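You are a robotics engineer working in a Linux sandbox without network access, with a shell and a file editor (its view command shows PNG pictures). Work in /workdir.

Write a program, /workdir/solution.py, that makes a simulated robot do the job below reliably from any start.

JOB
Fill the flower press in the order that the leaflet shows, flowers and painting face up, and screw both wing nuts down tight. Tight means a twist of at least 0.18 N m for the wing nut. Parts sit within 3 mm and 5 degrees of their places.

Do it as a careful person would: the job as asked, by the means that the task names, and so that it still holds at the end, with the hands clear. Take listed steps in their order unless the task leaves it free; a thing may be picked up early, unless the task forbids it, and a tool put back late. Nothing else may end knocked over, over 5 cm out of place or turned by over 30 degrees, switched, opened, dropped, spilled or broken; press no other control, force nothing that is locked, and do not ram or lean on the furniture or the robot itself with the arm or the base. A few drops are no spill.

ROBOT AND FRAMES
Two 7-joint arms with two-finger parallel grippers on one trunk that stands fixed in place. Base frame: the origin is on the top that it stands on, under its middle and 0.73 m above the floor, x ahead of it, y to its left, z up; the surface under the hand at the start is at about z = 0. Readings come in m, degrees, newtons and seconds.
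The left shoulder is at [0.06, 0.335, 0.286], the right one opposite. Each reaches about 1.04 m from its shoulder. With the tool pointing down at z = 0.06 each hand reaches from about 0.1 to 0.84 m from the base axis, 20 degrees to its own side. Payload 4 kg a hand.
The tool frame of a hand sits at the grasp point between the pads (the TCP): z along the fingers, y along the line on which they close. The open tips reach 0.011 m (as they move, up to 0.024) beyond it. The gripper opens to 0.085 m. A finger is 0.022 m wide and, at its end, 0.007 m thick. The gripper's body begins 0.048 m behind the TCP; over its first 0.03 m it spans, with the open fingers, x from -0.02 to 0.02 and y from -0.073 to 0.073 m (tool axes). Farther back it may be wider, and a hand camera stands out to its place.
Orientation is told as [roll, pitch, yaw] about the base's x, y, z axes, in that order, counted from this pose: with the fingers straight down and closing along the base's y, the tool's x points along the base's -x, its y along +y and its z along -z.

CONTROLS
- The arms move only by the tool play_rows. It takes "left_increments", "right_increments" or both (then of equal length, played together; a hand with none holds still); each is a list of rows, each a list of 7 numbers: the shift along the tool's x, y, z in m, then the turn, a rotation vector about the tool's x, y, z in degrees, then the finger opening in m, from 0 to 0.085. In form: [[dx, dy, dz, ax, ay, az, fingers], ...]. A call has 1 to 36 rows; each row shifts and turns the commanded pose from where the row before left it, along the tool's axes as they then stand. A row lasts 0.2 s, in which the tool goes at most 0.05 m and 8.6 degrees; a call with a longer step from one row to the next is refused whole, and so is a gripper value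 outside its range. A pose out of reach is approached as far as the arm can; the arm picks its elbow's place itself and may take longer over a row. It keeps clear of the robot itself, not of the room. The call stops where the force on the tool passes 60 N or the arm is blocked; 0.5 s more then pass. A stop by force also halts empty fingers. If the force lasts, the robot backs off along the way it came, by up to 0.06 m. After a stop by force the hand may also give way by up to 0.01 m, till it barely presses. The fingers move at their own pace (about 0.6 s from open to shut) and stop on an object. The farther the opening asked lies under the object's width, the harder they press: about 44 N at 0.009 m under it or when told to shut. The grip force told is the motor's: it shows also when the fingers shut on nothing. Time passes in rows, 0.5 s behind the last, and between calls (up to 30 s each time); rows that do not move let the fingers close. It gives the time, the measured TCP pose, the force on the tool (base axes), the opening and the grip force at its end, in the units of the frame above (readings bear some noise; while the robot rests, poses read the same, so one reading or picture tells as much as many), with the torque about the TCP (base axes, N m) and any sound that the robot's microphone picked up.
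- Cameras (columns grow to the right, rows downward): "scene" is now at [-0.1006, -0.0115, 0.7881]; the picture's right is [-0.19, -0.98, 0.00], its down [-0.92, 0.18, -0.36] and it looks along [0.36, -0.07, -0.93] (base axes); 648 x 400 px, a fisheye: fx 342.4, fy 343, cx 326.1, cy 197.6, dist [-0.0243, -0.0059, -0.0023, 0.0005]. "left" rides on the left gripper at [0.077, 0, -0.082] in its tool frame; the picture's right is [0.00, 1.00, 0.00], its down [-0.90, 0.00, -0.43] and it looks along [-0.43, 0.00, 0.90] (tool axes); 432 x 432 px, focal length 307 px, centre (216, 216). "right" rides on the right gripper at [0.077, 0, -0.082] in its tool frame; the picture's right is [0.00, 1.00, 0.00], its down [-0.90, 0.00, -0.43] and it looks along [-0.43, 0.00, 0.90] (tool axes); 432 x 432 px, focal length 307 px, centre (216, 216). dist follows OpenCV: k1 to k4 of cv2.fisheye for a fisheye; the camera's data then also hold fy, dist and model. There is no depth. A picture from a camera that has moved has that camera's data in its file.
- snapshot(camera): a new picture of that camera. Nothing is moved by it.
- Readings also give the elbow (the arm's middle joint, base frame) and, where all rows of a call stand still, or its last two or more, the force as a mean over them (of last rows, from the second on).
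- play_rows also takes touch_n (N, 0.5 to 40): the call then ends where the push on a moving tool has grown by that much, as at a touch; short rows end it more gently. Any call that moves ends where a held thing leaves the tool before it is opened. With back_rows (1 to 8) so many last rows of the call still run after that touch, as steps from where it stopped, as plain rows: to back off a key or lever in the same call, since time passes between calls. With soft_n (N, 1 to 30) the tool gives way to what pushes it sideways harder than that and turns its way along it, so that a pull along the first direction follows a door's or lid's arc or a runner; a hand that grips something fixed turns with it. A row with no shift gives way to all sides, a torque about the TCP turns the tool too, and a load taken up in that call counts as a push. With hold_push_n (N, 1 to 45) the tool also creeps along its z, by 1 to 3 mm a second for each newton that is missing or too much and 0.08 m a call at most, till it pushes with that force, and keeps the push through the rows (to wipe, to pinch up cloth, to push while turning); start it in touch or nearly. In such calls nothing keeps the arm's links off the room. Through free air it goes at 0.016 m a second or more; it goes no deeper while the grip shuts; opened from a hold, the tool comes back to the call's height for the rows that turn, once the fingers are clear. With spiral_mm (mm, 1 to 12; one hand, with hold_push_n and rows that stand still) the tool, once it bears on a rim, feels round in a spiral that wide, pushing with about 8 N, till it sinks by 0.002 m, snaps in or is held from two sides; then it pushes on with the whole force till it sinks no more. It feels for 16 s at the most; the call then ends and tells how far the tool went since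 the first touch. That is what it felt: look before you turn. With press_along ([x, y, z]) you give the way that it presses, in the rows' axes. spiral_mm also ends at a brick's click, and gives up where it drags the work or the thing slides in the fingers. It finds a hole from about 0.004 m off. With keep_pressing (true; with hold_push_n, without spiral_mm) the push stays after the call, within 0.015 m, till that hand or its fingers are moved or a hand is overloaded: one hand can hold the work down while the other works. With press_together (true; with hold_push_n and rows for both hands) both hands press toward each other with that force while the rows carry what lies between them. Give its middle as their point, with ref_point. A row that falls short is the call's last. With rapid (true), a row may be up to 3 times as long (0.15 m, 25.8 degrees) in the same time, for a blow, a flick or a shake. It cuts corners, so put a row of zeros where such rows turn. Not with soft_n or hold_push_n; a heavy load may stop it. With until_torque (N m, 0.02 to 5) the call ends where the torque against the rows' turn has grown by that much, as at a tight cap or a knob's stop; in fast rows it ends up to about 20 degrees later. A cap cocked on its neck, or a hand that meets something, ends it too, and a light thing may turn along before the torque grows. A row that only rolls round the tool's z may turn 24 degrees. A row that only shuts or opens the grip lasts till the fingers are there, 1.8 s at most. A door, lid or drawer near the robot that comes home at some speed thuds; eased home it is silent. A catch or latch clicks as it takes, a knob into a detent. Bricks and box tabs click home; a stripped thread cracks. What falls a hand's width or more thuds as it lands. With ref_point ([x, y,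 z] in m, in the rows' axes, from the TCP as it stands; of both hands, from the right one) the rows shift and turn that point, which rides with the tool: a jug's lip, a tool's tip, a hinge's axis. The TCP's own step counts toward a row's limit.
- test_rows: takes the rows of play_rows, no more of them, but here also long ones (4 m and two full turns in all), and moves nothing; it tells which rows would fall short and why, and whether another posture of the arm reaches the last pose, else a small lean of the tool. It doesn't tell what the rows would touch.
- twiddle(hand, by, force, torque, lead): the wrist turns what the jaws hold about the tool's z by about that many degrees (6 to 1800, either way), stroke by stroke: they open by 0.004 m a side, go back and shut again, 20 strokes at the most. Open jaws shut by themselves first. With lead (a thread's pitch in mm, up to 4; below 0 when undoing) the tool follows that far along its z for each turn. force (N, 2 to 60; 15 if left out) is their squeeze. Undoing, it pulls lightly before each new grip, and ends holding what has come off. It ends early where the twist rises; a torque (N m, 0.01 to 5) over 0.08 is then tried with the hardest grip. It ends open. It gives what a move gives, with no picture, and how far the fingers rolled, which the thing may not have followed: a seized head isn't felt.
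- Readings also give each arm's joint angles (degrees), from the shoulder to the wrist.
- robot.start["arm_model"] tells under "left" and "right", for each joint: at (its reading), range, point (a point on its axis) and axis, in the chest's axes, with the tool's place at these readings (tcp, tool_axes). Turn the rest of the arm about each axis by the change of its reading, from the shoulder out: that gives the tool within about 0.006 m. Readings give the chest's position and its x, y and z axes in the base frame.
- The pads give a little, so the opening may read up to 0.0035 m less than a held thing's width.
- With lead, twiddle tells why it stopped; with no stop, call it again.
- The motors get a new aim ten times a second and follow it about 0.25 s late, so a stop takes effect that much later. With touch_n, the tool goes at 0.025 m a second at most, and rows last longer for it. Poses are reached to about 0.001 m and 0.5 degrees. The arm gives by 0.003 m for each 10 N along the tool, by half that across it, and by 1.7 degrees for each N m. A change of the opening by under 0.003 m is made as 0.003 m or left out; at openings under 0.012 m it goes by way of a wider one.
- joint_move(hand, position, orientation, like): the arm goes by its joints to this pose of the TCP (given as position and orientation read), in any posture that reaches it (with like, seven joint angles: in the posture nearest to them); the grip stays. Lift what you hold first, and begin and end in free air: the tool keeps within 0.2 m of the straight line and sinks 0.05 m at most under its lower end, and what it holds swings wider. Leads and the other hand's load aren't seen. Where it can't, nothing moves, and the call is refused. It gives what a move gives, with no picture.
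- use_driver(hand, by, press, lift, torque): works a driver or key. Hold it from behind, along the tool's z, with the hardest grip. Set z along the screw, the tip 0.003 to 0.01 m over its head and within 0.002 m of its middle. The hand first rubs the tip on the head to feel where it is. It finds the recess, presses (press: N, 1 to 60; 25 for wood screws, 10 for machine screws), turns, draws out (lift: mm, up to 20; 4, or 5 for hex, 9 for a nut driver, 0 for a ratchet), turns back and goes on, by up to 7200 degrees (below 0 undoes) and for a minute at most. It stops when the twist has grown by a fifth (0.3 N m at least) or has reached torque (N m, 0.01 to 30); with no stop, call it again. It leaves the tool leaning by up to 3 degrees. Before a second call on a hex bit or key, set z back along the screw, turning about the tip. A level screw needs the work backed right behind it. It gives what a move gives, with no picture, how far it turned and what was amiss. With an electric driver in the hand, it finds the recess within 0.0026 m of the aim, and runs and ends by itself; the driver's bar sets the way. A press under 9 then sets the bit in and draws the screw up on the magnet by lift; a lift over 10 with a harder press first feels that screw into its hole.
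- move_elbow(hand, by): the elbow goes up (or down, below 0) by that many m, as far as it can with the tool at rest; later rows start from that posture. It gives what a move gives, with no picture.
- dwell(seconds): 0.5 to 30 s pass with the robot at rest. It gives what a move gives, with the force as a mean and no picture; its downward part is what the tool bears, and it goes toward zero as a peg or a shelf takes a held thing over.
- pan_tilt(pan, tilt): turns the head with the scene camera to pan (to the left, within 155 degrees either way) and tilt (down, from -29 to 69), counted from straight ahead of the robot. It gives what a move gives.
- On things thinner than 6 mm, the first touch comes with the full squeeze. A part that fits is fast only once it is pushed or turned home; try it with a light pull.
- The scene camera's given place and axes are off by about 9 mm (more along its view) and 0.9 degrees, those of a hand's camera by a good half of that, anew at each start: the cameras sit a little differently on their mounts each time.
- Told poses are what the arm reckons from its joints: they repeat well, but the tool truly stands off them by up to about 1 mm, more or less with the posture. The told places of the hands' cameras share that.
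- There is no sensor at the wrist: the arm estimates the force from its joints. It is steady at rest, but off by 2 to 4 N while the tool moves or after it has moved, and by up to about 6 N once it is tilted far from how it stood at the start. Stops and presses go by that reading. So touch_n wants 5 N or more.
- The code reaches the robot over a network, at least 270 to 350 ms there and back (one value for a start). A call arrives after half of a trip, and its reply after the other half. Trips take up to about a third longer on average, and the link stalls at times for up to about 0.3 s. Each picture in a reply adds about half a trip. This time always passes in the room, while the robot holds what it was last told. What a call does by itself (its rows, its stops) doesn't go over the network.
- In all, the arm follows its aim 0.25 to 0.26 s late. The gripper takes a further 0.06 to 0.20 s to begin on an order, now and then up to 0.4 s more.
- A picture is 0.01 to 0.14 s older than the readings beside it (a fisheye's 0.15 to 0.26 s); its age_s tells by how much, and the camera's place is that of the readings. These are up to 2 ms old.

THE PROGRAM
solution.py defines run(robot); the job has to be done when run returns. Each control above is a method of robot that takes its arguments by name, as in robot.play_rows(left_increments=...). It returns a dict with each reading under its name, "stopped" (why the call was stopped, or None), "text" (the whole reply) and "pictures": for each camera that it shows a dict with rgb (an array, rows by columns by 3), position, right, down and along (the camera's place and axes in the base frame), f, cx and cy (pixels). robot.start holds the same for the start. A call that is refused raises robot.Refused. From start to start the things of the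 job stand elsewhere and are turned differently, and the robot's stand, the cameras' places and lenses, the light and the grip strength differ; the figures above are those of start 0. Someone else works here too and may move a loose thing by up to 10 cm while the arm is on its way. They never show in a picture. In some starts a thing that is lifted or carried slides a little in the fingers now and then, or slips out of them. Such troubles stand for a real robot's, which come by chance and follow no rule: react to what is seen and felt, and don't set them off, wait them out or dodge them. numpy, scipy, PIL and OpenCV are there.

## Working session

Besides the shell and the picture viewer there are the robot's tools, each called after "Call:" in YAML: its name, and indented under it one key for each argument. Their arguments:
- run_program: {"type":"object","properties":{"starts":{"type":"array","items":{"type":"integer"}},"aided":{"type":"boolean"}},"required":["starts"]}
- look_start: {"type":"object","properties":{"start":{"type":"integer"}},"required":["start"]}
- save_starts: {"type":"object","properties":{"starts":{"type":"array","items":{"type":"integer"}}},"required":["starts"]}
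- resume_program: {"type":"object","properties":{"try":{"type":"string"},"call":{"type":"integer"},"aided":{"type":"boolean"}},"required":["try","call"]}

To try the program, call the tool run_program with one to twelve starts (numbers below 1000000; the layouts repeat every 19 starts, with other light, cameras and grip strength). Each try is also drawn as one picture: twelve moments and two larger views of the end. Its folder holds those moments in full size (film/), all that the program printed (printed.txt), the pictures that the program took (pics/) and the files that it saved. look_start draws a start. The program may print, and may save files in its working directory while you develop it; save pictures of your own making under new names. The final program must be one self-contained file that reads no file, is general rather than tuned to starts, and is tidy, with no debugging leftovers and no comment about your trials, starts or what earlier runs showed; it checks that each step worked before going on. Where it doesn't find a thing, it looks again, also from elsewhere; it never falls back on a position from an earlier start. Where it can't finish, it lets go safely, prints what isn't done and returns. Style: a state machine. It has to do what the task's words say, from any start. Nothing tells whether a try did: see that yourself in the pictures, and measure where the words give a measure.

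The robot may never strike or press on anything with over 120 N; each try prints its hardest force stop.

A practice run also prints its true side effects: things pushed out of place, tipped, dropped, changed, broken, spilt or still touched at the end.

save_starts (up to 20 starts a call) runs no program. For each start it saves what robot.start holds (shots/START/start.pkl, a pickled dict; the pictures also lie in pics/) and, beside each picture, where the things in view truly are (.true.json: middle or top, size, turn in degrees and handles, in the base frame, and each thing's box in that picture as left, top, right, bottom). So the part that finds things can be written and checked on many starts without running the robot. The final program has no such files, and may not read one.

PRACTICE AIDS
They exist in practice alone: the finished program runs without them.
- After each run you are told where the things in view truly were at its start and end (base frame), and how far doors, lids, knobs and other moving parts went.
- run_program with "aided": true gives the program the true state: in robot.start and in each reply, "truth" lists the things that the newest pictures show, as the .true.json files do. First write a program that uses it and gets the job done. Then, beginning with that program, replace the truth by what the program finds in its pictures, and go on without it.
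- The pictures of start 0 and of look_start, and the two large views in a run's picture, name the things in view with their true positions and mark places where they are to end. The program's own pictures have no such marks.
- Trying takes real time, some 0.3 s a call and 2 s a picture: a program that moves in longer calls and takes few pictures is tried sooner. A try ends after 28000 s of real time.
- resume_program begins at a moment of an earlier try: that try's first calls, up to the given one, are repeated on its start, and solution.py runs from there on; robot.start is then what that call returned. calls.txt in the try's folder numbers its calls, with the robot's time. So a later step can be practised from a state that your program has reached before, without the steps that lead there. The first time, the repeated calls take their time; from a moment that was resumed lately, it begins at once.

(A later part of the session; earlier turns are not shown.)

```bash
cd /workdir; wc -l src/*.py; cat src/f_job.py
```

```text
   206 src/a_head.py
   303 src/b_vision.py
    68 src/c_calib.py
   272 src/c_find.py
    49 src/c_leaflet.py
   248 src/d_arm.py
   201 src/e_plan.py
   770 src/f_job.py
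  2117 total


# ---------------------------------------------------------------- the job

TRIES_PER_STEP, MOST_STATES = 7, 600
PUSH = 10                   # N, on a nut that is being turned
TIGHT, STILL_TIGHT = 0.32, 0.25     # N m; well over what is asked, as the reading is rough
ROUND_ABOUT = ((0, 0), (0, 0.1), (0, -0.1), (-0.1, 0), (0.1, 0))


class Job:
    """A state machine. Each state is a method that gives the next state, or None at the end."""

    def __init__(self, robot):
        self.robot = robot
        self.arms = (Arm(robot, "left"), Arm(robot, "right"))
        self.leaflet = None
        self.places = {}        # kind: where parts of it were last seen
        self.press = None       # the base's frame; the pictures' heads point along its x
        self.layers = []        # what lies on the base
        self.bare = {WASHER: list(BOLTS), NUT: list(BOLTS)}     # the bolts that still lack one
        self.steps = []         # the parts still to be put on
        self.part = None        # the frame of the part in work, where it was found
        self.origin = None      # and where it lay at first
        self.lost_at = None     # where it may have fallen
        self.grip = None
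        self.home = None        # where the press stood when it had been filled
        self.slide = None       # the frames that it is to be slid through
        self.failed_takes = []  # tool poses from which it couldn't be taken
        self.on_bolt = None     # the frame of the nut that is being screwed down, in that of the press
        self.turning, self.idle_torques = None, [0.08]
        self.trouble, self.troubles = None, 0

    def run(self):
        state = self.read_leaflet
        for _ in range(MOST_STATES):
            try:
                state = state()
            except Exception as trouble:
                print(f"{state.__name__}: {trouble}")
                self.trouble, self.troubles = trouble, self.troubles + 1
                state = self.recover
            if state is None or self.troubles >= TRIES_PER_STEP + 3:
                break
        if self.steps or not self.layers:
            print("Not done:", ", ".join(kind.name for kind in self.steps) or "the whole job")
        else:
            print("The press is filled and both wing nuts are tight.")

    @property
    def kind(self):
        return self.steps[0]

    @property
    def stack(self):
        return sum(kind.size[2] for kind in self.layers)

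    # -- looking for things

    def blinds(self):
        return [Box(self.leaflet, (-0.01, -0.22, -0.2), (0.31, 0.22, 0.004))]

    def leaflet_points(self):
        points = grid(np.arange(0, 0.3, 0.015), np.arange(-0.21, 0.211, 0.015))
        return apply(self.leaflet, points).reshape(-1, 3)

    def obstacles(self):
        """Points on the leaflet and on the press."""
        if self.press is None:
            return self.leaflet_points()
        bolts = [[x, 0, z] for x in BOLTS for z in np.linspace(0, BOLT_LENGTH, 11)]
        layers = [face_points(TOP.size, z) for z in np.arange(self.stack - 0.003, -0.012, -0.01)]
        return np.vstack([self.leaflet_points(), apply(self.press, np.vstack([bolts, *layers]))])

    def other(self, arm):
        return self.arms[arm is self.arms[0]]

    def use(self, arm):
        """Makes room for this arm."""
        self.other(arm).park()
        return arm

    def overview(self, pan=0, tilt=54):
        for arm in self.arms:
            arm.park()
        self.robot.pan_tilt(pan=pan, tilt=tilt)
        return View(self.robot.snapshot(camera="scene")["pictures"]["scene"])

    def look_at(self, place, distance=0.26):
        """Has whichever free arm gets there more easily look at this point. Gives that arm, or None."""
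        obstacles = self.obstacles()
        options = sorted(((cost + 0.5 * arm.parked + np.linalg.norm(place - arm.shoulder), arm, tool)
                          for arm in self.arms for cost, tool in vantages(arm, place, distance)
                          if np.isfinite(cost) and not arm.holding), key=lambda option: option[0])
        for _, arm, tool in options:
            if not crowding(tool, WIDE_OPEN, obstacles) and self.use(arm).reaches([tool]):
                arm.opening = WIDE_OPEN
                arm.travel(tool, 0.12)
                arm.look()
                return arm
        return None

    def second_look(self, arm, place):
        """A view of the same point from a little way aside, or None."""
        for yaw, away in itertools.product((90, 270, 180, 0), (0.07, 0.04)):
            tool = shift(*levelled(arm.aim)[:3, :3] @ apply(turn(yaw), [away, 0, 0])) @ arm.aim
            if (np.isfinite(arm.strain(tool)) and not crowding(tool, arm.opening, self.obstacles())
                    and arm.view.moved_to(tool, arm.opening).sees(place[None], border=50)[0] and arm.reaches([tool])):
                arm.go(tool)
                return arm.look()
        return None

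    def loose_part(self, arm, kind, place, floors):
        """The frame of the part of this kind that the arm's camera shows nearest to this place, or None."""
        view = arm.view
        frames = sorted((fit.frame for fit in spot_parts(view, kind, self.blinds(), floors)),
                        key=lambda frame: np.linalg.norm(frame[:2, 3] - place[:2]))
        if not floors:
            self.remember(kind, frames, place)
        for frame in frames:
            if floors and (aside := self.second_look(arm, frame[:3, 3])):
                fit = triangulate([view, aside], kind, frame, self.blinds())
                frame = fit and fit.frame
            if frame is not None and kind.mark:
                frame = head_first(view, frame, kind)
            if frame is not None and not self.is_fixed(kind, frame):
                return frame
        return None

    def is_fixed(self, kind, frame):
        """Whether what was seen is just a picture on the leaflet, or on the press already."""
        if self.blinds()[0].distance(frame[None, :3, 3]) < 0.01:
            return True
        if kind in RINGS:
            return any(apart(frame, self.press @ shift(x)) < 0.006 for x in BOLTS if x not in self.bare[kind])
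        return kind is not BASE and self.press is not None and self.lost_at is None and apart(frame, self.press) < 0.03

    def remember(self, kind, frames, looked_at):
        """Notes where parts of a kind were seen; those noted far from here stay."""
        near = [*frames, shift(*looked_at)]
        self.places[kind] = frames + [old for old in self.places.get(kind, [])
                                      if all(apart(old, frame) > 0.05 for frame in near)]

    def search_places(self, kind):
        """Where to look, and on what floors: where it fell or was, where the head sees it, everywhere."""
        if self.lost_at is not None:
            yield from ((self.lost_at + [x, y, 0], ALL_FLOORS) for x, y in ROUND_ABOUT)
        yield from ((frame[:3, 3], None) for frame in list(self.places.get(kind, [])))
        landmark = BLOCK if kind in RINGS else kind
        yield from ((frame[:3, 3], None) for frame in likely_places(self.overview(), landmark, self.blinds()))
        for index, y in enumerate(np.linspace(0.68, -0.58, 8)):
            yield from ((np.array([x, y, 0.01]), ALL_FLOORS) for x in (0.12, 0.28, 0.44)[::(-1) ** index])

    def find(self, kind):
        """The frame of a loose part of this kind, measured by a hand's camera."""
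        for place, floors in self.search_places(kind):
            arm = self.look_at(place)
            frame = arm and self.loose_part(arm, kind, place, floors)
            if frame is not None:
                return frame
        raise Trouble(f"the {kind.name} isn't found")

    # -- getting ready

    def read_leaflet(self):
        for pan, tilt in ((0, 54), (0, 44), (15, 50), (-15, 50)):
            view = self.overview(pan, tilt)
            self.leaflet = find_leaflet(view)
            layers = None if self.leaflet is None else read_order(view, self.leaflet)
            if layers:
                self.steps = [*layers, WASHER, WASHER, NUT, NUT]
                self.places = {kind: likely_places(view, kind, self.blinds())
                               for kind in (*SHEETS, TOP, BASE, BLOCK)}
                self.places[WASHER], self.places[NUT] = self.places[BLOCK][:2], self.places[BLOCK][:2]
                return self.calibrate_cameras
        raise Trouble("the leaflet can't be read")

    def calibrate_cameras(self):
        """Each hand looks at the sheets on its side from all round, which shows how its camera sits."""
        for arm in self.arms:
            if arm.table is not None:
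                continue
            sheets = [frame[:3, 3] for kind in SHEETS for frame in self.places[kind][:4 if kind is PAD else 1]]
            if not sheets:
                self.steps = []
                raise Trouble("no sheets are seen")
            outer = max(sheets, key=lambda place: arm.side * place[1])
            own = [place for place in sheets if np.linalg.norm(place - outer) < (0.2, 0.3, 0.12)[self.troubles % 3]]
            away = np.mean(own, 0)[:2] - arm.shoulder[:2]
            middle = arm.shoulder[:2] + unit(away) * np.clip(np.linalg.norm(away), 0.23, 0.55)
            views = []
            for aside, height, twist, pitch in ((0.06, 0.18, 15, 0), (-0.06, 0.18, 85, 0), (0.06, 0.18, 155, 0),
                                                (-0.06, 0.18, 225, 0), (0.06, 0.15, 120, 0), (-0.06, 0.12, 15, 20)):
                tool = arm.twisted(middle[0], middle[1] + arm.side * aside, height, twist, pitch)
                self.use(arm).go(arm.kept_clear(tool))
                views.append(arm.look())
            result = calibrate(views, self.blinds())
            if result is None:
                raise Trouble(f"the {arm.name} camera's views don't agree")
            arm.mount, found = result
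            arm.table = np.median([view.table for view in views], 0)
            for kind in {kind for kind, _ in found}:
                frames = [frame for other, frame in found if other is kind]
                if kind.mark:
                    ways = [head_first(view, frames[0], kind) for view in views]
                    frames = [way for way in ways if way is not None][:1] or frames
                self.remember(kind, frames, frames[0][:3, 3])
        return self.find_press

    def find_press(self):
        """Finds the base, and settles which way the pictures' heads are to point on it."""
        self.places[TOP] = [self.find(TOP)]
        self.press = self.find(BASE)

        def effort(yaw):
            return sum(min([grip.cost for grip in self.grips(kind, self.places[kind][0], [turn(yaw)])] + [20])
                       for kind in (*BLOTTERS, TOP) if self.places[kind])
        self.press = self.press @ turn(min((0, 180), key=effort))
        return self.next_step

    # -- choosing a grip

    def grips(self, kind, part, targets):
        """The ways to take this part to one of these targets that the arms can reach, the best first."""
        obstacles, found = self.obstacles(), []
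        for arm, (cost, hold) in itertools.product(self.arms, list(holds_on(kind, part))):
            cost += arm.strain(part @ hold) + 2 * sum(
                apart(failed, part @ hold) < 0.012 and abs(failed[:3, 1] @ (part @ hold)[:3, 1]) > 0.9
                for failed in self.failed_takes)
            if np.isfinite(cost):
                above, opening = over_part(arm, kind, part, hold), kind.size[1] + 0.014
                cost += (min(arm.strain(above), 3) / 2 + crowding(above, WIDE_OPEN, obstacles)
                         + crowding(part @ hold, opening, obstacles) + apart(part, pose(position=arm.shoulder)))
            if np.isfinite(cost) and clearance(part @ hold, opening, obstacles):
                for target in targets:
                    placing = self.placed(kind, target) @ hold
                    found.append(Grip(arm, hold, target, cost + apart(part, placing)
                                      + arm.strain(placing) + arm.strain(raised(placing, 0.07))))
        return sorted((grip for grip in found if np.isfinite(grip.cost)), key=lambda grip: grip.cost)

    def placed(self, kind=None, target=None):
        """The frame that a part, by default the one in work, is to have on the press."""
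        kind, target = kind or self.kind, self.grip.target if target is None else target
        under = self.stack + (WASHER.size[2] if kind is NUT else 0)
        return raised(levelled(self.press) @ target, under + kind.size[2])

    def next_step(self):
        self.origin, self.lost_at, self.failed_takes, self.trouble, self.troubles = None, None, [], None, 0
        return self.check_room

    def find_part(self):
        self.part = self.find(self.kind)
        if self.lost_at is not None and self.kind in RINGS and apart(self.part, self.placed()) < 0.004:
            return self.note_placed if self.kind is WASHER else self.note_seated
        if self.origin is None:
            self.origin = self.part
        return self.plan

    def targets(self):
        """Sets of places on the press that would do for the part in work, in the order of choice."""
        if self.kind in RINGS:
            bolts = sorted(self.bare[self.kind], key=lambda x: column_room(apply(self.press, [x, 0, 0])))
            return [[shift(x) @ turn(yaw) for yaw in range(0, 360, 30)] for x in bolts]
        return [[turn(0)], [turn(180)]] if self.kind.mark else [[turn(0), turn(180)]]

    def plan(self):
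        for targets in self.targets():
            for self.grip in self.grips(self.kind, self.part, targets)[:20]:
                taking, placing = self.part @ self.grip.hold, self.placed() @ self.grip.hold
                above = over_part(self.grip.arm, self.kind, self.part, self.grip.hold)
                if self.use(self.grip.arm).reaches([above, raised(taking, 0.07), taking, raised(taking, 0.09),
                                                    raised(placing, 0.09), placing]):
                    return self.approach
        raise Trouble(f"no arm can take the {self.kind.name} to the press")

    # -- picking up

    def approach(self):
        arm, kind = self.grip.arm, self.kind
        arm.opening = kind.size[1] + 0.014
        self.failed_takes.append(self.part @ self.grip.hold)
        arm.travel(over_part(arm, kind, self.part, self.grip.hold), 0.12)
        fit = measure_part([arm.look()], kind, self.part, self.blinds())
        if fit is None or apart(fit.frame, self.part) > 0.008:
            self.failed_takes.pop()
            raise Trouble(f"the {kind.name} isn't where it was")
        if has_fallen(kind, self.part) and (aside := self.second_look(arm, fit.frame[:3, 3])):
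            fit = measure_part([fit.matches[0].view, aside], kind, self.part, self.blinds()) or fit
< truncated lines 298-460 >
...ouched and measure_board([arm.view], [raised(self.press, self.stack)]) is None:
            raise PressMoved()
        arm.set_fingers(NUT.size[1] + 0.014)
        arm.rise(arm.aim[2, 3] + 0.04)
        return self.note_seated

    def note_seated(self):
        self.bare[NUT].remove(self.grip.bolt)
        self.on_bolt = shift(self.grip.bolt, 0, NUT_SEAT) @ turn(heading(self.part) - heading(self.press))
        self.lost_at = None
        return self.plan_turning

    # -- making room for the hands

    def turnings(self, press, bolt):
        """The ways to turn a nut with the other hand as a stop, with their costs; the best first."""
        leaflet, options = self.leaflet_points(), []
        for arm in self.arms:
            for stop_cost, _ in itertools.islice(stops(self.other(arm), raised(press, self.stack), bolt, leaflet), 1):
                options += [(cost + stop_cost, turning, tools)
                            for cost, turning, tools in sweeps(arm, press @ shift(bolt, 0, NUT_SEAT), leaflet)]
        return sorted(options, key=lambda option: option[0])

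    def has_room(self, press, most_cost):
        """Whether the nuts that are still to be tightened can be, with the press at this frame."""
        bolts = self.bare[NUT] + ([] if self.on_bolt is None else [self.bolt])
        return all(column_room(apply(press, [bolt, 0, 0])) > BOLT_ROOM
                   and any(cost < most_cost for cost, _, _ in self.turnings(press, bolt)) for bolt in bolts)

    def check_room(self):
        """Decides whether the press is to be slid: to a roomier place for its nuts, or back at the end."""
        if self.troubles >= TRIES_PER_STEP - 2 or self.lost_at is not None or TOP not in self.layers:
            return self.resume
        if self.home is None:
            self.home = self.press
        if self.steps:
            in_order = not isinstance(self.trouble, Cramped) and self.has_room(self.press, 2)
        else:
            off = step_between(self.home, self.press)
            in_order = np.hypot(*off[:2]) < 0.035 and abs(off[5]) < np.radians(23)
        return self.resume if in_order else self.plan_slide

    def resume(self):
        if not self.steps:
            return self.finish
        return self.find_part if self.on_bolt is None else self.plan_turning

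    def plan_slide(self):
        """Looks for bare table round the filled press, and chooses a way over it and a grip."""
        wanted = easy_place(self.press) if self.steps else self.home
        middle = (self.press + wanted)[:3, 3] / 2
        views = [arm.view for aside in (0.06, -0.06) if (arm := self.look_at(middle + [0, aside, 0], 0.36))]
        self.find_board(views)
        room = table_room(views, slab(raised(self.press, BOLT_LENGTH), (*BASE.size[:2], 0.07), 0.003))
        for self.slide in itertools.islice(slides(self.press, wanted, room), 12):
            if not self.has_room(self.slide[-1], 1.5):
                continue
            target = raised(inverse(self.press) @ self.slide[-1], -BASE.size[2] - self.stack)
            for self.grip in self.grips(BASE, self.press, [target])[:8]:
                arm, tools = self.grip.arm, [frame @ self.grip.hold for frame in self.slide]
                if (np.isfinite(sum(map(arm.strain, tools)))
                        and self.use(arm).reaches([raised(tools[0], 0.1), *tools[::2], raised(tools[-1], 0.1)])):
                    return self.slide_press
        return self.resume

    def find_board(self, views):
        """Measures the filled press anew by its top board."""
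        board = measure_board(views, [raised(self.press, self.stack)])
        if board is None:
            raise PressMoved()
        self.press = at_height(board, BASE.size[2])

    def slide_press(self):
        arm, hold, width = self.grip.arm, self.grip.hold, BASE.size[1]
        arm.opening = width + 0.014
        arm.travel(raised(self.press @ hold, 0.1), 0.13)
        self.find_board([arm.look()])
        arm.go(raised(self.press @ hold, 0.05))
        if arm.feel(self.press @ hold):
            raise Trouble("a finger has met something beside the press")
        arm.set_fingers(width - 0.004)
        if not arm.grips():
            raise PressMoved()
        try:
            arm.go(*(raised(frame @ hold, 0.002) for frame in self.slide[1:]), self.slide[-1] @ hold, pace=0.012)
        finally:
            self.press = at_height(levelled(arm.aim @ inverse(hold)), BASE.size[2])
        arm.set_fingers(width + 0.014)
        arm.go(raised(arm.aim, 0.1))
        self.find_board([arm.look()])
        return self.resume

    # -- screwing down

    @property
    def nut(self):
        """The frame of the nut that is being screwed down."""
        return self.press @ self.on_bolt

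    @property
    def bolt(self):
        return self.on_bolt[0, 3]

    @property
    def gap(self):
        """How high that nut stands above its washer."""
        return self.on_bolt[2, 3] - NUT.size[2] - WASHER.size[2] - self.stack

    def plan_turning(self):
        """Chooses an arm, and a half turn that it can make over the nut, and goes there."""
        for _, turning, tools in self.turnings(self.press, self.bolt)[:30]:
            arm = self.use(turning.arm)
            if arm.reaches([at_height(tools[0], 0.13), *tools]):
                arm.opening = WING_OPENING
                arm.travel(raised(tools[0], OVER_WINGS), 0.13)
                self.turning = turning
                self.roll_to(0)
                if np.linalg.norm(arm.reading("elbow")[:2] - MAST) < 0.14:
                    arm.raise_elbow()
                return self.inspect_nut
        raise Cramped("no arm can turn the nut")

    @property
    def stroke_left(self):
        return (heading(self.turning.arm.aim @ TOOL_DOWN) - self.turning.end + 90) % 360 - 90

    def rolling(self, first, last):
        """Tool poses above the wings, from so many degrees before a stroke's end to so many."""
        return [over_nut(self.nut, self.turning.end + back, OVER_WINGS)
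                for back in np.linspace(first, last, int(abs(last - first) / 40) + 2)]

    def roll_to(self, back, *then):
        self.turning.arm.go(*self.rolling(self.stroke_left, back)[1:], *then)

    def inspect_nut(self):
        """Measures the nut and the press from two sides, before and after rolling the hand back."""
        arm, bolt = self.turning.arm, self.bolt
        views = [arm.look()]
        self.roll_to(min(180, self.turning.span))
        views.append(arm.look())
        for view in views:
            view.blinds += hand_boxes(self.other(arm).aim, 0)
        nut = measure_nut(views, self.nut)
        foot = self.press @ shift(bolt) if nut is None else upright_at(nut, self.press)
        board = measure_board(views, [foot @ turn(yaw) @ shift(-bolt, 0, self.stack) for yaw in range(16, -44, -4)])
        if board is None:
            raise PressMoved()
        self.on_bolt = self.on_bolt @ turn(heading(self.press) - heading(board))
        self.press = at_height(board if nut is None else upright_at(nut, board) @ shift(-bolt), BASE.size[2])
        if self.turning.tight:
            return self.leave_nut
        return self.pinch_wings if self.turning.way_out else self.steady_press

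    def steady_press(self):
        """Stands the other hand's fingers beside the far end of the press, so that it can't turn along."""
        arm = self.other(self.turning.arm)
        ways = itertools.islice(stops(arm, raised(self.press, self.stack), self.bolt, self.leaflet_points()), 16)
        for way in itertools.islice((way for _, way in ways if arm.reaches(way)), 3):
            arm.set_fingers(0)
            self.turning.way_out = way[1::-1]
            arm.go(*way[:2])
            if not arm.feel(way[2]) and self.turning.arm.reaches(self.rolling(self.turning.span, 0)):
                return self.pinch_wings
            self.withdraw_stop()
        raise Cramped("the other hand can't get to the press")

    def pinch_wings(self):
        """Takes the wings just above the hub and the bolt's tip, which will bear the fingertips.

        Where the hand can't roll back far enough, the shutting fingers bring the wings round.
        """
        arm, end = self.turning.arm, self.turning.end
        self.turning.stroke = 10 + (heading(self.nut) + 90 - end - 10) % 180
        back = min(self.turning.span, self.turning.stroke)
        above = 0.002 + max(0.0, self.press[2, 3] + BOLT_LENGTH - self.nut[2, 3])
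        self.roll_to(back, over_nut(self.nut, end + back, above))
        arm.set_fingers(0)
        if arm.reading("grip_width") < 0.001 and self.gap > 0.005:
            self.bare[NUT].append(self.bolt)
            self.on_bolt = None
            raise Lost("the nut has come off its bolt")
        if not 0.001 <= arm.reading("grip_width") < 0.008:
            raise Trouble("the fingers have missed the nut's wings")
        return self.tighten if self.gap < 0.0014 else self.run_down

    def turn_nut(self, angle):
        """Rolls the hand on and reckons how far the nut has come round and down; gives the torque."""
        try:
            return self.turning.arm.roll(angle, PUSH)
        finally:
            turned, self.turning.stroke = self.turning.stroke - self.stroke_left, self.stroke_left
            self.on_bolt = self.on_bolt @ turn(-turned) @ shift(z=-THREAD_PITCH * turned / 360)

    def run_down(self):
        """One stroke with the nut well above its washer."""
        self.turn_nut(0)
        for step in [self.stroke_left / 2] * 2:
            self.idle_torques.append(self.turn_nut(step))
        return self.end_stroke

    def tighten(self):
        """One stroke in steps, till the torque is there."""
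        idle, torques = np.clip(np.mean(self.idle_torques), 0.0, 0.15), []
        self.turn_nut(0)
        for _ in range(24):
            left = self.stroke_left
            torques.append(self.turn_nut(min(10 if max(torques[-2:], default=1) > 0.17 else 20, left)) - idle)
            firm = self.gap < 0.001 and (torques[-1] > 2 * TIGHT or sum(torques[-3:]) > 3 * TIGHT)
            at_end = not 3 < self.stroke_left < left - 3
            if firm or (at_end and max(torques[-2:]) > 0.17):
                # Rolled back a little, the arm's own friction changes sign, but a twist on the nut stays.
                self.turning.tight = self.turn_nut(-6) > STILL_TIGHT and firm
            if self.turning.tight or at_end:
                break
        return self.end_stroke

    def end_stroke(self):
        """Lets go of the nut. Where the arm got no farther, later strokes are to end there."""
        arm, turning, left = self.turning.arm, self.turning, self.stroke_left
        arm.roll(0, 2)
        pried = np.clip((arm.reading("grip_width") - 0.003) / (2 * FINGER_HALF_WIDTH), 0, 1)
        self.on_bolt = self.on_bolt @ turn(np.degrees(np.arcsin(pried)))
        arm.set_fingers(WING_OPENING)
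        self.roll_to(left)
        if turning.tight:
            return self.inspect_nut
        if self.gap < -0.004:
            self.troubles = TRIES_PER_STEP
            raise Trouble("the nut doesn't get tight")
        if left > 10:
            turning.end, turning.span = turning.end + left, turning.span - left
        if turning.span < 120:
            raise Trouble("the strokes have become too short")
        self.troubles = max(0, self.troubles - 1)
        return self.inspect_nut

    def leave_nut(self):
        self.withdraw_stop()
        self.on_bolt, self.turning = None, None
        self.steps.pop(0)
        return self.next_step

    def withdraw_stop(self):
        if self.turning and self.turning.way_out:
            arm, way = self.other(self.turning.arm), self.turning.way_out
            self.turning.way_out = ()
            arm.play(arm.path(way, 0.035))
            arm.park()

    # -- troubles

    def recover(self):
        """Brings the hands up into free air and chooses how to go on."""
        if isinstance(self.trouble, Lost):
            arm = self.turning.arm if self.turning else self.grip.arm
            self.lost_at = at_height(arm.aim @ inverse(self.grip.hold), 0.02)[:3, 3]
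        self.withdraw_stop()
        for arm in self.arms:
            if not arm.parked:
                arm.holding = arm.holding and arm.grips()
                if not arm.holding:
                    arm.set_fingers(max(arm.opening, arm.reading("grip_width") + 0.012))
                arm.rise(0.15)
        if self.troubles >= TRIES_PER_STEP or not isinstance(self.trouble, (PressMoved, Lost)):
            return self.go_on
        return self.survey_press

    def survey_press(self):
        """Finds the press anew, and sees whether a lost part lies in its place after all."""
        top, lost = (self.layers or [BASE])[-1], isinstance(self.trouble, Lost)
        tops = [(top, self.stack)]
        if lost and self.kind not in RINGS:
            tops.append((self.kind, self.stack + self.kind.size[2]))
        for aside in ROUND_ABOUT[:1] if lost else ROUND_ABOUT:
            arm = self.look_at(self.press[:3, 3] + [*aside, self.stack], 0.22 if lost else 0.3)
            frames = [spot_press(arm.view, *each, self.bare[NUT], self.blinds()) for each in tops if arm]
            frames = [frame for frame in frames if frame is not None]
            if frames:
                self.press = same_way(frames[0], self.press)
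                break
        if lost and arm and self.kind is not NUT and lies_on_press(arm.view, self.kind, self.placed(), self.press):
            return self.note_placed
        return self.go_on

    def go_on(self):
        giving_up = self.troubles >= TRIES_PER_STEP
        if any(arm.holding for arm in self.arms):
            self.use(self.grip.arm)
            if giving_up or (self.kind not in RINGS and self.troubles == 3):
                return self.put_back
            return self.carry_ring if self.kind in RINGS else self.carry
        if giving_up:
            return self.finish
        if self.press is None:
            return self.calibrate_cameras if self.steps else self.read_leaflet
        if self.turning and self.turning.tight:
            return self.leave_nut
        self.turning = None
        return self.check_room

    def put_back(self):
        """Lays the held part down where it was found."""
        arm = self.grip.arm
        options = [levelled(self.origin) @ turn(yaw) @ self.grip.hold for yaw in (0, 180)]
        goal = min(options, key=arm.strain)
        if np.isfinite(arm.strain(goal)):
            arm.travel(raised(goal, 0.03), CARRY_HEIGHT + 0.03)
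        arm.feel(at_height(arm.aim, (shift(z=self.kind.size[2]) @ self.grip.hold)[2, 3]))
        self.lost_at = (arm.aim @ inverse(self.grip.hold))[:3, 3]
        arm.set_fingers(self.kind.size[1] + 0.014)
        arm.go(raised(arm.aim, 0.1))
        return self.go_on

    def finish(self):
        for arm in self.arms:
            arm.park()


def run(robot):
    Job(robot).run()
```

```bash
cd /workdir; sed -n 296,462p src/f_job.py; cat build.sh dev.py
```

```text
        arm.go(at_height(taking, arm.aim[2, 3]), raised(taking, 0.02))
        # The fingertips reach farther as they shut. Beside a fallen part they first feel for the floor.
        growth = tip_reach(width) - tip_reach(arm.opening)
        if arm.feel(raised(taking, -growth - 0.002), pace=0.002) if fallen else arm.feel(taking):
            if arm.aim[2, 3] + growth > taking[2, 3] + 0.002:
                raise Trouble(f"a finger has met something beside the {kind.name}")
            arm.hop(at_height(taking, arm.aim[2, 3] + growth + 0.0002))
        if kind in RINGS:
            # A second view tells how deep the ring will sit in the fingers.
            fit = fit_outline([from_above, arm.look()], part_model(kind), self.part,
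                              play(0.002, 0.002, 0.3, 0.3), (5, 3, 2, 2))
            if not shows_held(kind, fit):
                raise Trouble(f"the {kind.name} isn't between the fingers")
            self.part = fit.frame
        self.grip.hold = inverse(self.part) @ arm.aim
        arm.set_fingers(width - 0.004)
        if not (arm.grips() and -0.0045 < arm.reading("grip_width") - width < 0.003):
            raise Trouble(f"the fingers have missed the {kind.name}")
        arm.holding, self.failed_takes = True, []
        self.remember(kind, [], self.part[:3, 3])
        arm.go(raised(arm.aim, 0.008), pace=0.008)
        if arm.reading("finger_force") < 12:
            arm.set_fingers(arm.opening - 0.004)
        return self.carry_ring if kind in RINGS else self.carry

    # -- putting on

    def measure_hold(self, view):
        """Measures how the part sits in the fingers; gives its frame."""
        guess = view.tool @ inverse(self.grip.hold)
        attempts = ((play(0.004, 0.003, 5, 2), (7, 4, 2.5, 2)), (play(0.015, 0.01, 15, 4), (30, 20, 12, 7, 4, 2.5, 2)))
        if self.kind in RINGS:
            attempts = ((play(0.002, 0.0003, 1, 0.3), (5, 3, 2, 2)), (play(0.005, 0.002, 10, 0.3), (14, 9, 5, 3, 2)))
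        for slack, reaches in attempts:
            fit = fit_outline([view], part_model(self.kind), guess, slack, reaches)
            if shows_held(self.kind, fit):
                self.grip.hold = inverse(fit.frame) @ view.tool
                return fit.frame
        raise Trouble(f"the {self.kind.name} can't be made out in the fingers")

    def measure_press(self, views):
        """Measures the base anew; tells whether it was found near where it stood."""
        guess = at_height(levelled(self.press), BASE.size[2])
        model = press_model(self.stack, self.bare[NUT])
        attempts = ((play(0.002, 0.001, 0.1, 1), (4, 2.5, 2, 2)), (play(0.005, 0.002, 0.25, 3), (9, 6, 3.5, 2.5, 2)))
        fits = [max((fit_outline([view], model, guess, *attempt) for attempt in attempts),
                    key=lambda fit: fit.support()[1]) for view in views]
        frames = [fit.frame for fit in fits if shows_press(fit)]
        if frames:
            self.press = nudged(frames[0], step_between(frames[0], frames[-1]) / 2)
        return bool(frames)

    def carry(self):
        """Brings the part beside the press, where one picture shows both, on either side."""
        arm, views = self.grip.arm, []
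        for tool in side_looks(self.grip, self.kind, self.placed(), self.press,
                               press_model(self.stack, self.bare[NUT])):
            arm.travel(tool, tool[2, 3])
            views.append(arm.look())
            views[-1].blinds.append(slab(self.measure_hold(views[-1]), self.kind.size, 0.002))
        if not self.measure_press(views):
            raise PressMoved()
        return self.line_up

    def ring_way(self):
        """Settles how a held washer or nut is turned on its bolt; gives two poses for looking at the bolt."""
        arm, x, options = self.grip.arm, self.grip.bolt, []
        for yaw in range(0, 360, 30):
            target = shift(x) @ turn(yaw)
            placing = self.placed(target=target) @ self.grip.hold
            effort = arm.strain(placing) + abs(arm.twist(placing) - arm.twist(arm.aim)) / 500
            carried = at_height(self.placed(target=target), CARRY_HEIGHT) @ self.grip.hold
            options += [(effort + cost, target, [*looks, raised(placing, 0.03), placing])
                        for cost, looks in bolt_looks(arm, carried, apply(self.press, [x, 0, BOLT_LENGTH]))
                        if np.isfinite(effort + cost)]
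        for _, self.grip.target, way in sorted(options, key=lambda option: option[0])[:40:2]:
            if arm.reaches(way):
                return way[:2]
        raise Trouble("the bolt can't be looked at")

    def carry_ring(self):
        """Brings a washer or nut to the press and measures its bolt's tip from two sides."""
        arm, x = self.grip.arm, self.grip.bolt
        views = []
        for look in self.ring_way():
            arm.travel(look, look[2, 3])
            views.append(arm.look())
            views[-1].blinds.append(slab(self.measure_hold(views[-1]), self.kind.size, 0.002))
        board = measure_board(views, [raised(self.press, self.stack)])
        foot = None if board is None else measure_bolt(views, board @ shift(x, 0, -self.stack), self.stack)
        if foot is None:
            raise PressMoved()
        self.press = foot @ shift(-x)
        return self.line_up

    def miss(self, held, wanted):
        """How far the held part's holes are off their places, seen from above."""
        holes = [[x, 0, -self.kind.size[2]] for x in ((0,) if self.kind in RINGS else BOLTS)]
        return np.linalg.norm((apply(held, holes) - apply(wanted, holes))[:, :2], axis=1).max()

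    def line_up(self):
        arm = self.grip.arm
        over = at_height(self.placed(), self.press[2, 3] + BOLT_LENGTH + 0.004 + self.kind.size[2])
        arm.go(raised(over @ self.grip.hold, 0.015), over @ self.grip.hold)
        for _ in range(6):
            held = self.measure_hold(arm.look())
            if self.miss(held, over) < (0.00045 if self.kind in RINGS else 0.0006) and slope(held) < 1.5:
                break
            arm.hop(nudged(arm.aim, 0.7 * step_between(arm.aim, over @ self.grip.hold)))
        return self.set_nut if self.kind is NUT else self.thread

    @property
    def release_height(self):
        """The tool's height at which the fingertips are just above the stack."""
        return (self.placed() @ self.grip.hold)[2, 3] + tips_below(self.kind, self.grip.hold) + 0.001

    def thread(self):
        """Lowers the part over the bolts' tips, and sees that they haven't pushed it askew."""
        arm, hold = self.grip.arm, self.grip.hold
        touched = arm.feel(at_height(arm.aim, max(self.release_height, arm.aim[2, 3] - self.kind.size[2] - 0.008)))
        self.measure_hold(arm.look())
        moved = step_between(inverse(hold), inverse(self.grip.hold))
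        if touched or np.linalg.norm(moved[3:5]) > np.radians(2) or abs(moved[2]) > 0.002:
            raise Trouble(f"the {self.kind.name} has met a bolt's tip")
        return self.lay_down

    def lay_down(self):
        arm, kind = self.grip.arm, self.kind
        goal = at_height(arm.aim, self.release_height)
        if arm.feel(goal) and arm.aim[2, 3] > goal[2, 3] + 0.004:
            raise Trouble(f"the {kind.name} sticks on the bolts")
        arm.set_fingers(kind.size[1] + 0.014)
        arm.go(raised(arm.aim, 0.09))
        return self.check_place

    def check_place(self):
        if not lies_on_press(self.grip.arm.look(), self.kind, self.placed(), self.press):
            raise Lost(f"the {self.kind.name} isn't seen in its place")
        return self.note_placed

    def note_placed(self):
        if self.kind is WASHER:
            self.bare[WASHER].remove(self.grip.bolt)
        else:
            self.layers.append(self.kind)
        self.steps.pop(0)
        return self.next_step

    def set_nut(self):
        """Lowers the nut till the bolt, which enters its bore a little way, bears it, and lets go."""
        arm = self.grip.arm
        touched = arm.feel(raised(arm.aim, -0.013))
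        self.part = self.measure_hold(arm.look())
        if self.part[2, 3] > self.press[2, 3] + NUT_SEAT + 0.002:
            raise Trouble("the nut doesn't go onto the bolt")
        if not touched and measure_board([arm.view], [raised(self.press, self.stack)]) is None:
            raise PressMoved()
        arm.set_fingers(NUT.size[1] + 0.014)
        arm.rise(arm.aim[2, 3] + 0.04)
        return self.note_seated

    def note_seated(self):
        self.bare[NUT].remove(self.grip.bolt)
        self.on_bolt = shift(self.grip.bolt, 0, NUT_SEAT) @ turn(heading(self.part) - heading(self.press))
        self.lost_at = None
        return self.plan_turning

#!/bin/bash
# usage: build.sh [tail files]
cd /workdir; cat src/[a-z]_*.py "$@" > solution.py; python3 -m py_compile solution.py


# ---- development tail
import pickle,time,traceback
np.set_printoptions(precision=2,suppress=True,linewidth=200)
LOG=[]; STATE=['']; LAST={}
def desc(f): return 'None' if f is None else '%s y%.1f s%.1f'%(np.round(f[:3,3]*1e3,1),heading(f),slope(f))
def sup(f): return ' '.join('%s%d/%.2f'%(l,*f.support(l)) for l in sorted({str(x) for m in f.matches for x in m.outline.label}))
_look=Arm.look
def look(self):
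    v=_look(self); LOG.append((STATE[0],self.name,dict(rgb=v.image.astype(np.uint8),right=v.told[:3,0],down=v.told[:3,1],along=v.told[:3,2],position=v.told[:3,3],f=v.told_focal[0],cx=v.centre[0],cy=v.centre[1]),self.reading('grip_width'),self.mount.copy(),self.table,snap(JOB[0]))); return v
Arm.look=look
_roll=Arm.roll
def roll(self,a,p):
    t=_roll(self,a,p); LAST.setdefault('rolls',[]).append((round(a),t)); return t
Arm.roll=roll
_fo=fit_outline
def fit_outline(*a,**k):
    LAST['fit']=f=_fo(*a,**k); return f
JOB=[None]
def snap(j):
    g=j.grip; t=j.turning
    return dict(leaflet=j.leaflet,press=j.press,stack=j.stack,layers=[k.name for k in j.layers],steps=[k.name for k in j.steps],part=j.part,grip=g and (g.arm.name,g.hold.copy(),g.target),places={k.name:v for k,v in j.places.items()},
      arms=[(a.mount,a.table,a.opening,a.holding,a.parked,a.aim) for a in j.arms],turning=t and (t.arm.name,t.end,t.span,t.stroke,t.way_out,t.tight),extra={k:(copy.deepcopy(v) if k!='bare' else {q.name:list(w) for q,w in v.items()}) for k,v in vars(j).items() if k in EXTRA},trouble=type(j.trouble).__name__)
EXTRA=('bare','troubles','on_bolt','strokes','idle_torques','origin','lost_at','failed_takes','home')
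def wrap(name):
    f=getattr(Job,name)
    def g(self,*a):
        STATE[0]=name; n0=len(LOG); LAST['rolls']=[]
        STATES.append((name,NCALL[0],snap(self)))
        try: return f(self,*a)
        except Exception as e:
            NOTES.append('!!! %s: %r'%(name,e))
            if not isinstance(e,Trouble): NOTES.append('!!! '+traceback.format_exc()[-400:].replace('\n',' | '))
            raise
        finally:
            t=max(x.reply['time'] for x in self.arms); s=''
            try:
              if name=='plan': s='%s %s %s pitch %.0f cost %.1f'%(self.kind.name,desc(self.part),self.grip.arm.name,slope(self.grip.hold),self.grip.cost)
              if name=='approach': s=desc(self.part)
              if name=='take': s='w %.4f f %.1f hold %s'%(self.grip.arm.reading('grip_width'),self.grip.arm.reading('finger_force'),desc(self.grip.hold))
              if name in('carry','carry_ring'): s='%s hold %s'%(desc(self.press),desc(self.grip.hold))
              if name in('line_up','thread','set_nut'): s='hold %s %s'%(desc(self.grip.hold),sup(LAST['fit']))
              if name=='set_nut': s='dz %.1f '%((self.part[2,3]-self.press[2,3]-NUT_SEAT)*1e3)+s
              if name=='plan_slide': s='%s -> %s %s pitch %.0f'%(desc(self.press),desc(self.slide[-1]),self.grip.arm.name,slope(self.grip.hold))
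              if name=='plan_turning': s='%s span %d j7 %.0f'%(self.turning.arm.name,self.turning.span,self.turning.arm.reading('joint angles')[6])
              if name=='steady_press': o=self.other(self.turning.arm); s='%s'%np.round(o.coordinates(o.aim,o.twist(o.aim)),2) if self.turning.way_out else 'NO STOP'
              if name=='inspect_nut': s='%s gap %.1f'%(desc(self.press),self.gap*1e3)
              if name in("survey_press","slide_press","check_room"): s=desc(self.press)
              if name in('tighten','run_down'): s='idle %.2f %s w%.4f'%(np.mean(self.idle_torques),' '.join('%d:%.2f'%r for r in LAST['rolls']).replace('0.','.'),self.turning.arm.reading('grip_width'))
              if name=='check_place': s=sup(LAST['fit'])
            except Exception as e: s='?'+repr(e)
            NOTES.append('%.0f c%d %s [%d:%d] %s'%(t,NCALL[0],name,n0,len(LOG),s))
    g.__name__=name; setattr(Job,name,g)
T00=time.time();CALLS=[];NOTES=[];STATES=[];NCALL=[0]
for n in 'read_leaflet calibrate_cameras find_press find_part plan approach take carry carry_ring line_up thread lay_down check_place set_nut check_room plan_slide slide_press plan_turning inspect_nut steady_press pinch_wings run_down tighten end_stroke leave_nut survey_press put_back go_on recover finish'.split():
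    if hasattr(Job,n): wrap(n)
class Counted:
    def __init__(s,r): s.r=r
    def __getattr__(s,n):
        a=getattr(s.r,n)
        if callable(a) and n!='Refused':
            def f(*x,**k):
                NCALL[0]+=1
                if NCALL[0]>1500 or time.time()-T00>3000: raise SystemExit
                r=a(*x,**k)
                if n!='snapshot': CALLS.append('#%d %s %s %s\n%s'%(NCALL[0],STATE[0],n,{q:(len(v) if 'increments' in q else v) for q,v in k.items()},r['text']))
                return r
            return f
        return a
RESUME=None
def restore(j,name,e):
    K={k.name:k for k in (*SHEETS,TOP,BASE,BLOCK,*RINGS)}
    j.leaflet,j.press,j.part=e['leaflet'],e['press'],e['part']; j.layers=[K[n] for n in e['layers']]
    j.steps=[K[n] for n in e['steps']]; j.places={K[n]:v for n,v in e['places'].items()}
    for a,s in zip(j.arms,e['arms']):
        a.mount,a.table,a.opening,a.holding,a.parked,_=s; a.look()
    if e['grip']: j.grip=Grip(j.arms[e['grip'][0]=='right'],e['grip'][1],e['grip'][2],0)
    for k,v in e['extra'].items(): setattr(j,k,{K[n]:w for n,w in v.items()} if k=='bare' else v)
    if e.get('turning') and 'trouble' in e: j.turning=Turning(j.arms[e['turning'][0]=='right'],*e['turning'][1:])
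    j.trouble={'Lost':Lost(),'Slipped':Lost(),'PressMoved':PressMoved()}.get(e.get('trouble'),Trouble())
    j.read_leaflet=getattr(j,name)
def before(j): pass
def after(j): pass
def run(robot):
    c=Counted(robot)
    if RESUME:
        NCALL[0]=RESUME[1]; c.start=c.dwell(seconds=.5)
    JOB[0]=j=Job(c)
    if RESUME: restore(j,RESUME[0],RESUME[2])
    try: before(j); j.run(); after(j)
    finally:
        pickle.dump((LOG,STATES),open('log.pkl','wb')); open('replies.txt','w').write('\n'.join(CALLS)); open('notes.txt','w').write('\n'.join(NOTES)+'\n')
```

```bash
cd /workdir; cat src/e_plan.py; ./build.sh dev.py; cp -r src src_045; python -c "import ast;ast.parse(open('solution.py').read())"; wc -l solution.py
```

```text
# ---------------------------------------------------------------- planning

CARRY_HEIGHT = 0.105        # of a carried part's underside
WING_OPENING, OVER_WINGS = 0.034, 0.013
BOLT_ROOM = 0.16            # that a hand needs between a bolt and a shoulder's column
EASY_AREA, EASY_HEADING = ((0.33, -0.15), (0.41, 0.15)), 130
STOP_HEIGHT = 0.038         # of the fingertips that keep the press from turning
PITCHES = (-24, -16, -8, 0, 8, 16, 22, 28)
LEANS = ((-20, 0), (-32, 0), (-20, -25), (-20, 25), (0, -35), (0, 35), (35, 0), (50, 0))    # pitch, roll
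HAND_SWEEP = ((0.026, 0.0), (0.034, 0.02), (0.04, 0.04), (0.056, 0.06), (0.07, 0.078), (0.103, 0.092),
              (0.103, 0.12), (0.103, 0.15), (0.065, 0.19), (0.065, 0.24), (0.065, 0.3))     # radius, height


@dataclass
class Grip:
    arm: Arm
    hold: np.ndarray        # the tool's pose in the part's frame
    target: np.ndarray      # the part's place, in the frame of the press
    cost: float

    @property
    def bolt(self):
        return self.target[0, 3]


@dataclass
class Turning:
    arm: Arm
    end: float              # the tool's yaw at the end of each stroke
    span: float             # how far it can roll back from there
    stroke: float = 0.0     # how far the wings stand from there
    way_out: tuple = ()     # the other hand's way back from its stand as a stop
    tight: bool = False


def easy_place(press):
    """The nearest frame of the press at which one hand can well hold it while the other turns a nut."""
    x, y = np.clip(press[:2, 3], *EASY_AREA)
    return shift(x, y, press[2, 3]) @ turn(heading(press) + (EASY_HEADING - heading(press) + 90) % 180 - 90)


def slides(press, wanted, room):
    """Ways over the bare table, as frames of the base, that end at or near the wanted frame; the best first."""
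    outline = np.vstack([face_points(BASE.size), face_points((0.03, BASE.size[1] + 0.036))])
    direct = np.r_[(wanted - press)[:2, 3], nearest_turn(heading(wanted) - heading(press), 0)]
    steps, offered = np.linspace(-0.09, 0.09, 13), np.zeros((1, 3))
    offsets = itertools.product(steps, steps, range(-45, 46, 15))
    for offset in sorted(offsets, key=lambda offset: np.linalg.norm(np.divide(offset, (0.05, 0.05, 30)))):
        move = direct + offset
        way = [shift(x, y) @ press @ turn(yaw) for x, y, yaw in np.linspace(0, move, 11)]
        if (not (np.abs(offered - move) < (0.02, 0.02, 14)).all(1).any()
                and all(room(apply(frame, outline)) > 0.008 for frame in way[::-1])):
            offered = np.vstack([offered, move])
            yield way


def over_nut(nut, yaw, clearance):
    """The upright tool pose with the shut fingertips this far above a nut's hub."""
    return tool_at(*nut[:2, 3], nut[2, 3] + clearance + tip_reach(0), yaw)


def sweeps(arm, nut, obstacles):
    """The ways for this arm to turn a nut, each with its cost and tool poses from a stroke's middle to both ends."""
    bearing = arm.bearing(over_nut(nut, 0, 0))
    for span, middle in itertools.product((195, 165, 135), range(75, 315, 10)):
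        backs = span * np.array([0.5, 0.25, 0, 0.25, 0.5, 0.75, 1])
        end = bearing + arm.side * middle - span / 2
        tools = [over_nut(nut, end + back, 0.002) for back in backs]
        cost = max(arm.strain(tool, middle + arm.side * (back - span / 2)) + crowding(tool, WING_OPENING, obstacles)
                   for tool, back in zip(tools, backs))
        if np.isfinite(cost):
            yield cost + abs(middle - 150) / 100 + (195 - span) / 15, Turning(arm, end, span), tools


def swept_by_hand(nut):
    """Points round the room that a hand takes up while it turns this nut."""
    return np.vstack([circle_edge(nut[:3, 3] + height * UP, radius, FACE_EDGE, "").point
                      for radius, height in HAND_SWEEP])


def stop_poses(arm, board, bolt, obstacles):
    """Leaning poses at which the shut fingers stand where the press would swing, with their costs."""
    far_end = board @ turn(0 if bolt > 0 else 180) @ shift(-0.07)
    press = apply(far_end, [[x, TOP.size[1] / 2, z] for x in np.arange(-0.012, 0.1, 0.004)
                            for z in np.arange(-0.018, 0.001, 0.002)])
    for yaw, lean in itertools.product(range(0, 360, 20), LEANS):
        tools = (tool_at(*apply(far_end, [0, aside, 0])[:2], STOP_HEIGHT, yaw, *lean) @ shift(z=-tip_reach(0))
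                 for aside in np.arange(0.036, 0.056, 0.002))
        tool = next((tool for tool in tools if min(box.distance(press) for box in finger_boxes(tool, 0))), None)
        if tool is not None and np.isfinite(arm.strain(tool)):
            room = clearance(tool, 0, obstacles)
            if room > 0.008 and hand_boxes(tool, 0)[-2].corners()[:, 2].min() > STOP_HEIGHT:
                yield arm.strain(tool) + 0.02 / room + 2 * tool[:2, 2] @ [0, arm.side], tool


def stops(arm, board, bolt, leaflet):
    """Ways for this arm to go and stand as a stop for the press, with their costs; the best first."""
    base = at_height(board, BASE.size[2])
    far_nut = circle_edge((-bolt, 0, BOLT_LENGTH + 0.008), NUT.size[1] / 2, FACE_EDGE, "").point
    obstacles = np.vstack([leaflet, swept_by_hand(base @ shift(bolt, 0, NUT_SEAT)), apply(base, far_nut)])
    for cost, tool in sorted(stop_poses(arm, board, bolt, obstacles), key=lambda option: option[0]):
        way = [raised(tool, 0.03) @ shift(z=-0.08), raised(tool, 0.03), tool]
        if all(clearance(each, 0, obstacles) > 0.005 for each in arm.path(way, 0.03, arm.parking)):
            yield cost, way


def holds_on(kind, part):
    """Tool poses, in the part's frame, for taking the part across its width, with what each costs.

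    The fingers reach as far down as there is room, so that the part stays in them if it slides.
    """
    width, thickness = kind.size[1:]
    fallen = has_fallen(kind, part)
    room = 0.0 if fallen else {TOP: -0.001, BASE: -0.009, NUT: 0.002}.get(kind, 0.0085)
    pitches = (0,) if fallen and kind is WASHER else PITCHES if kind in (*SHEETS, TOP) else PITCHES[3:]
    for along, yaw, pitch in itertools.product((0, -0.025, 0.025) if fallen and kind not in RINGS else (0,),
                                               range(0, 360, 30 if kind is WASHER else 180), pitches):
        corner = FINGER_HALF_WIDTH * np.sin(np.radians(abs(pitch)))
        aside = min(0.0004 * pitch, 0.006) if kind is WASHER else 0.0      # it sits near the pads' lower corners
        tips = turn(yaw) @ tool_at(along - aside, 0, corner - thickness - room, 0, pitch)
        yield (abs(pitch - (0 if fallen else 6)) / (30 if pitch > 0 and not fallen else 18) + 20 * abs(along),
               tips @ shift(z=-tip_reach(width)))


def tips_below(kind, hold):
    """How far the fingertips stand out below a part that is held like this."""
    corners = [[x, side * kind.size[1] / 2, tip_reach(kind.size[1])]
               for x in (-FINGER_HALF_WIDTH, FINGER_HALF_WIDTH) for side in (-1, 1)]
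    return max(0.0, -kind.size[2] - apply(hold, corners)[:, 2].min())


def side_looks(grip, kind, placed, press, model):
    """Tool poses, one to either side of the press, at which the camera sees past the held part."""
    arm, looks = grip.arm, []
    along = levelled(placed @ grip.hold @ TOOL_DOWN)[:3, :3]

    def merit(part):
        view = arm.view.moved_to(part @ grip.hold, kind.size[1])
        outline = model(apply(inverse(press), view.eye))
        seen = view.sees(apply(press, outline.point), [slab(part, kind.size, 0.003)], border=12)
        bolts = [seen[outline.label == label].mean() for label in ("bolt+", "bolt-") if label in outline.label]
        return min(bolts) + seen.mean() - 0.15 * arm.strain(view.tool) - 6 * part[2, 3]

    for side in (1, -1):
        parts = [at_height(shift(*along @ [back, side * aside, 0]) @ placed, height + kind.size[2])
                 for back in np.arange(-0.03, 0.08, 0.015) for aside in (0.07, 0.085, 0.1)
                 for height in (CARRY_HEIGHT, CARRY_HEIGHT + 0.025)]
        parts = [part for part in parts if np.isfinite(arm.strain(part @ grip.hold))
                 and column_room(apply(part, face_points(kind.size))) > COLUMN_ROOM]
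        best = [part @ grip.hold for part in sorted(parts, key=merit, reverse=True)[:12:3]]
        looks += itertools.islice((tool for tool in best if arm.reaches([tool])), 1)
    return sorted(looks, key=lambda look: apart(look, arm.aim))


def camera_over(tool, place):
    """The tool pose, shifted level till its camera stands over this x, y."""
    return shift(*(place[:2] - (tool @ CAMERA_IN_TOOL)[:2, 3])) @ tool


def over_part(arm, kind, part, hold):
    """The tool pose for a last look at a part before it is taken."""
    tool = part @ hold
    tool = at_height(tool, max(tool[2, 3] + (0.075 if kind in RINGS else 0.09), 0.115))
    return arm.kept_clear(camera_over(tool, part[:3, 3]) if kind in RINGS else tool)


def bolt_looks(arm, tool, tip):
    """Pairs of poses, turned like the tool, that show a bolt's tip from opposite sides, with their costs."""
    def cost(look):
        view = arm.view.moved_to(look, arm.opening)
        ring = Box(look, (-0.018, -0.017, -0.005), (0.018, 0.017, 0.03))
        return arm.strain(look) if view.sees(tip[None], [ring], border=25)[0] else np.inf

    for yaw, away in itertools.product(range(0, 180, 30), (0.055, 0.04)):
        aside = levelled(tool)[:3, :3] @ apply(turn(yaw), [0, away, 0])
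        pair = [arm.kept_clear(camera_over(tool, tip + side * aside)) for side in (1, -1)]
        askew = np.linalg.norm(np.mean([(look @ CAMERA_IN_TOOL)[:2, 3] for look in pair], 0) - tip[:2])
        yield (sum(map(cost, pair)) / 4 + 60 * askew - 20 * apart(*pair) + min(yaw, 180 - yaw) / 300,
               sorted(pair, key=lambda look: apart(look, arm.aim)))


def clearance(tool, opening, obstacles):
    return min(box.distance(obstacles) for box in hand_boxes(tool, opening))


def crowding(tool, opening, obstacles):
    """0 where the hand keeps well clear of these points, more the nearer it comes."""
    return 3 * max(0.0, 1 - clearance(tool, opening, obstacles) / 0.015)


def vantages(arm, place, distance):
    """Tool poses from which the camera looks down on this place, with what each costs."""
    for twist, pitch in itertools.product(range(0, 281, 20), (0, 12, 24)):
        tool = arm.twisted(*place[:2], 0, twist, pitch)
        camera = tool @ CAMERA_IN_TOOL
        eye = place - distance * camera[:3, :3] @ unit(np.array([0, -0.15, 1]))
        tool = shift(*(eye - camera[:3, 3])) @ tool
        turning = abs(arm.twist(tool) - arm.twist(arm.aim))
        yield arm.strain(tool) + turning / 300 + (24 - pitch) / 100, tool
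2210 solution.py
```

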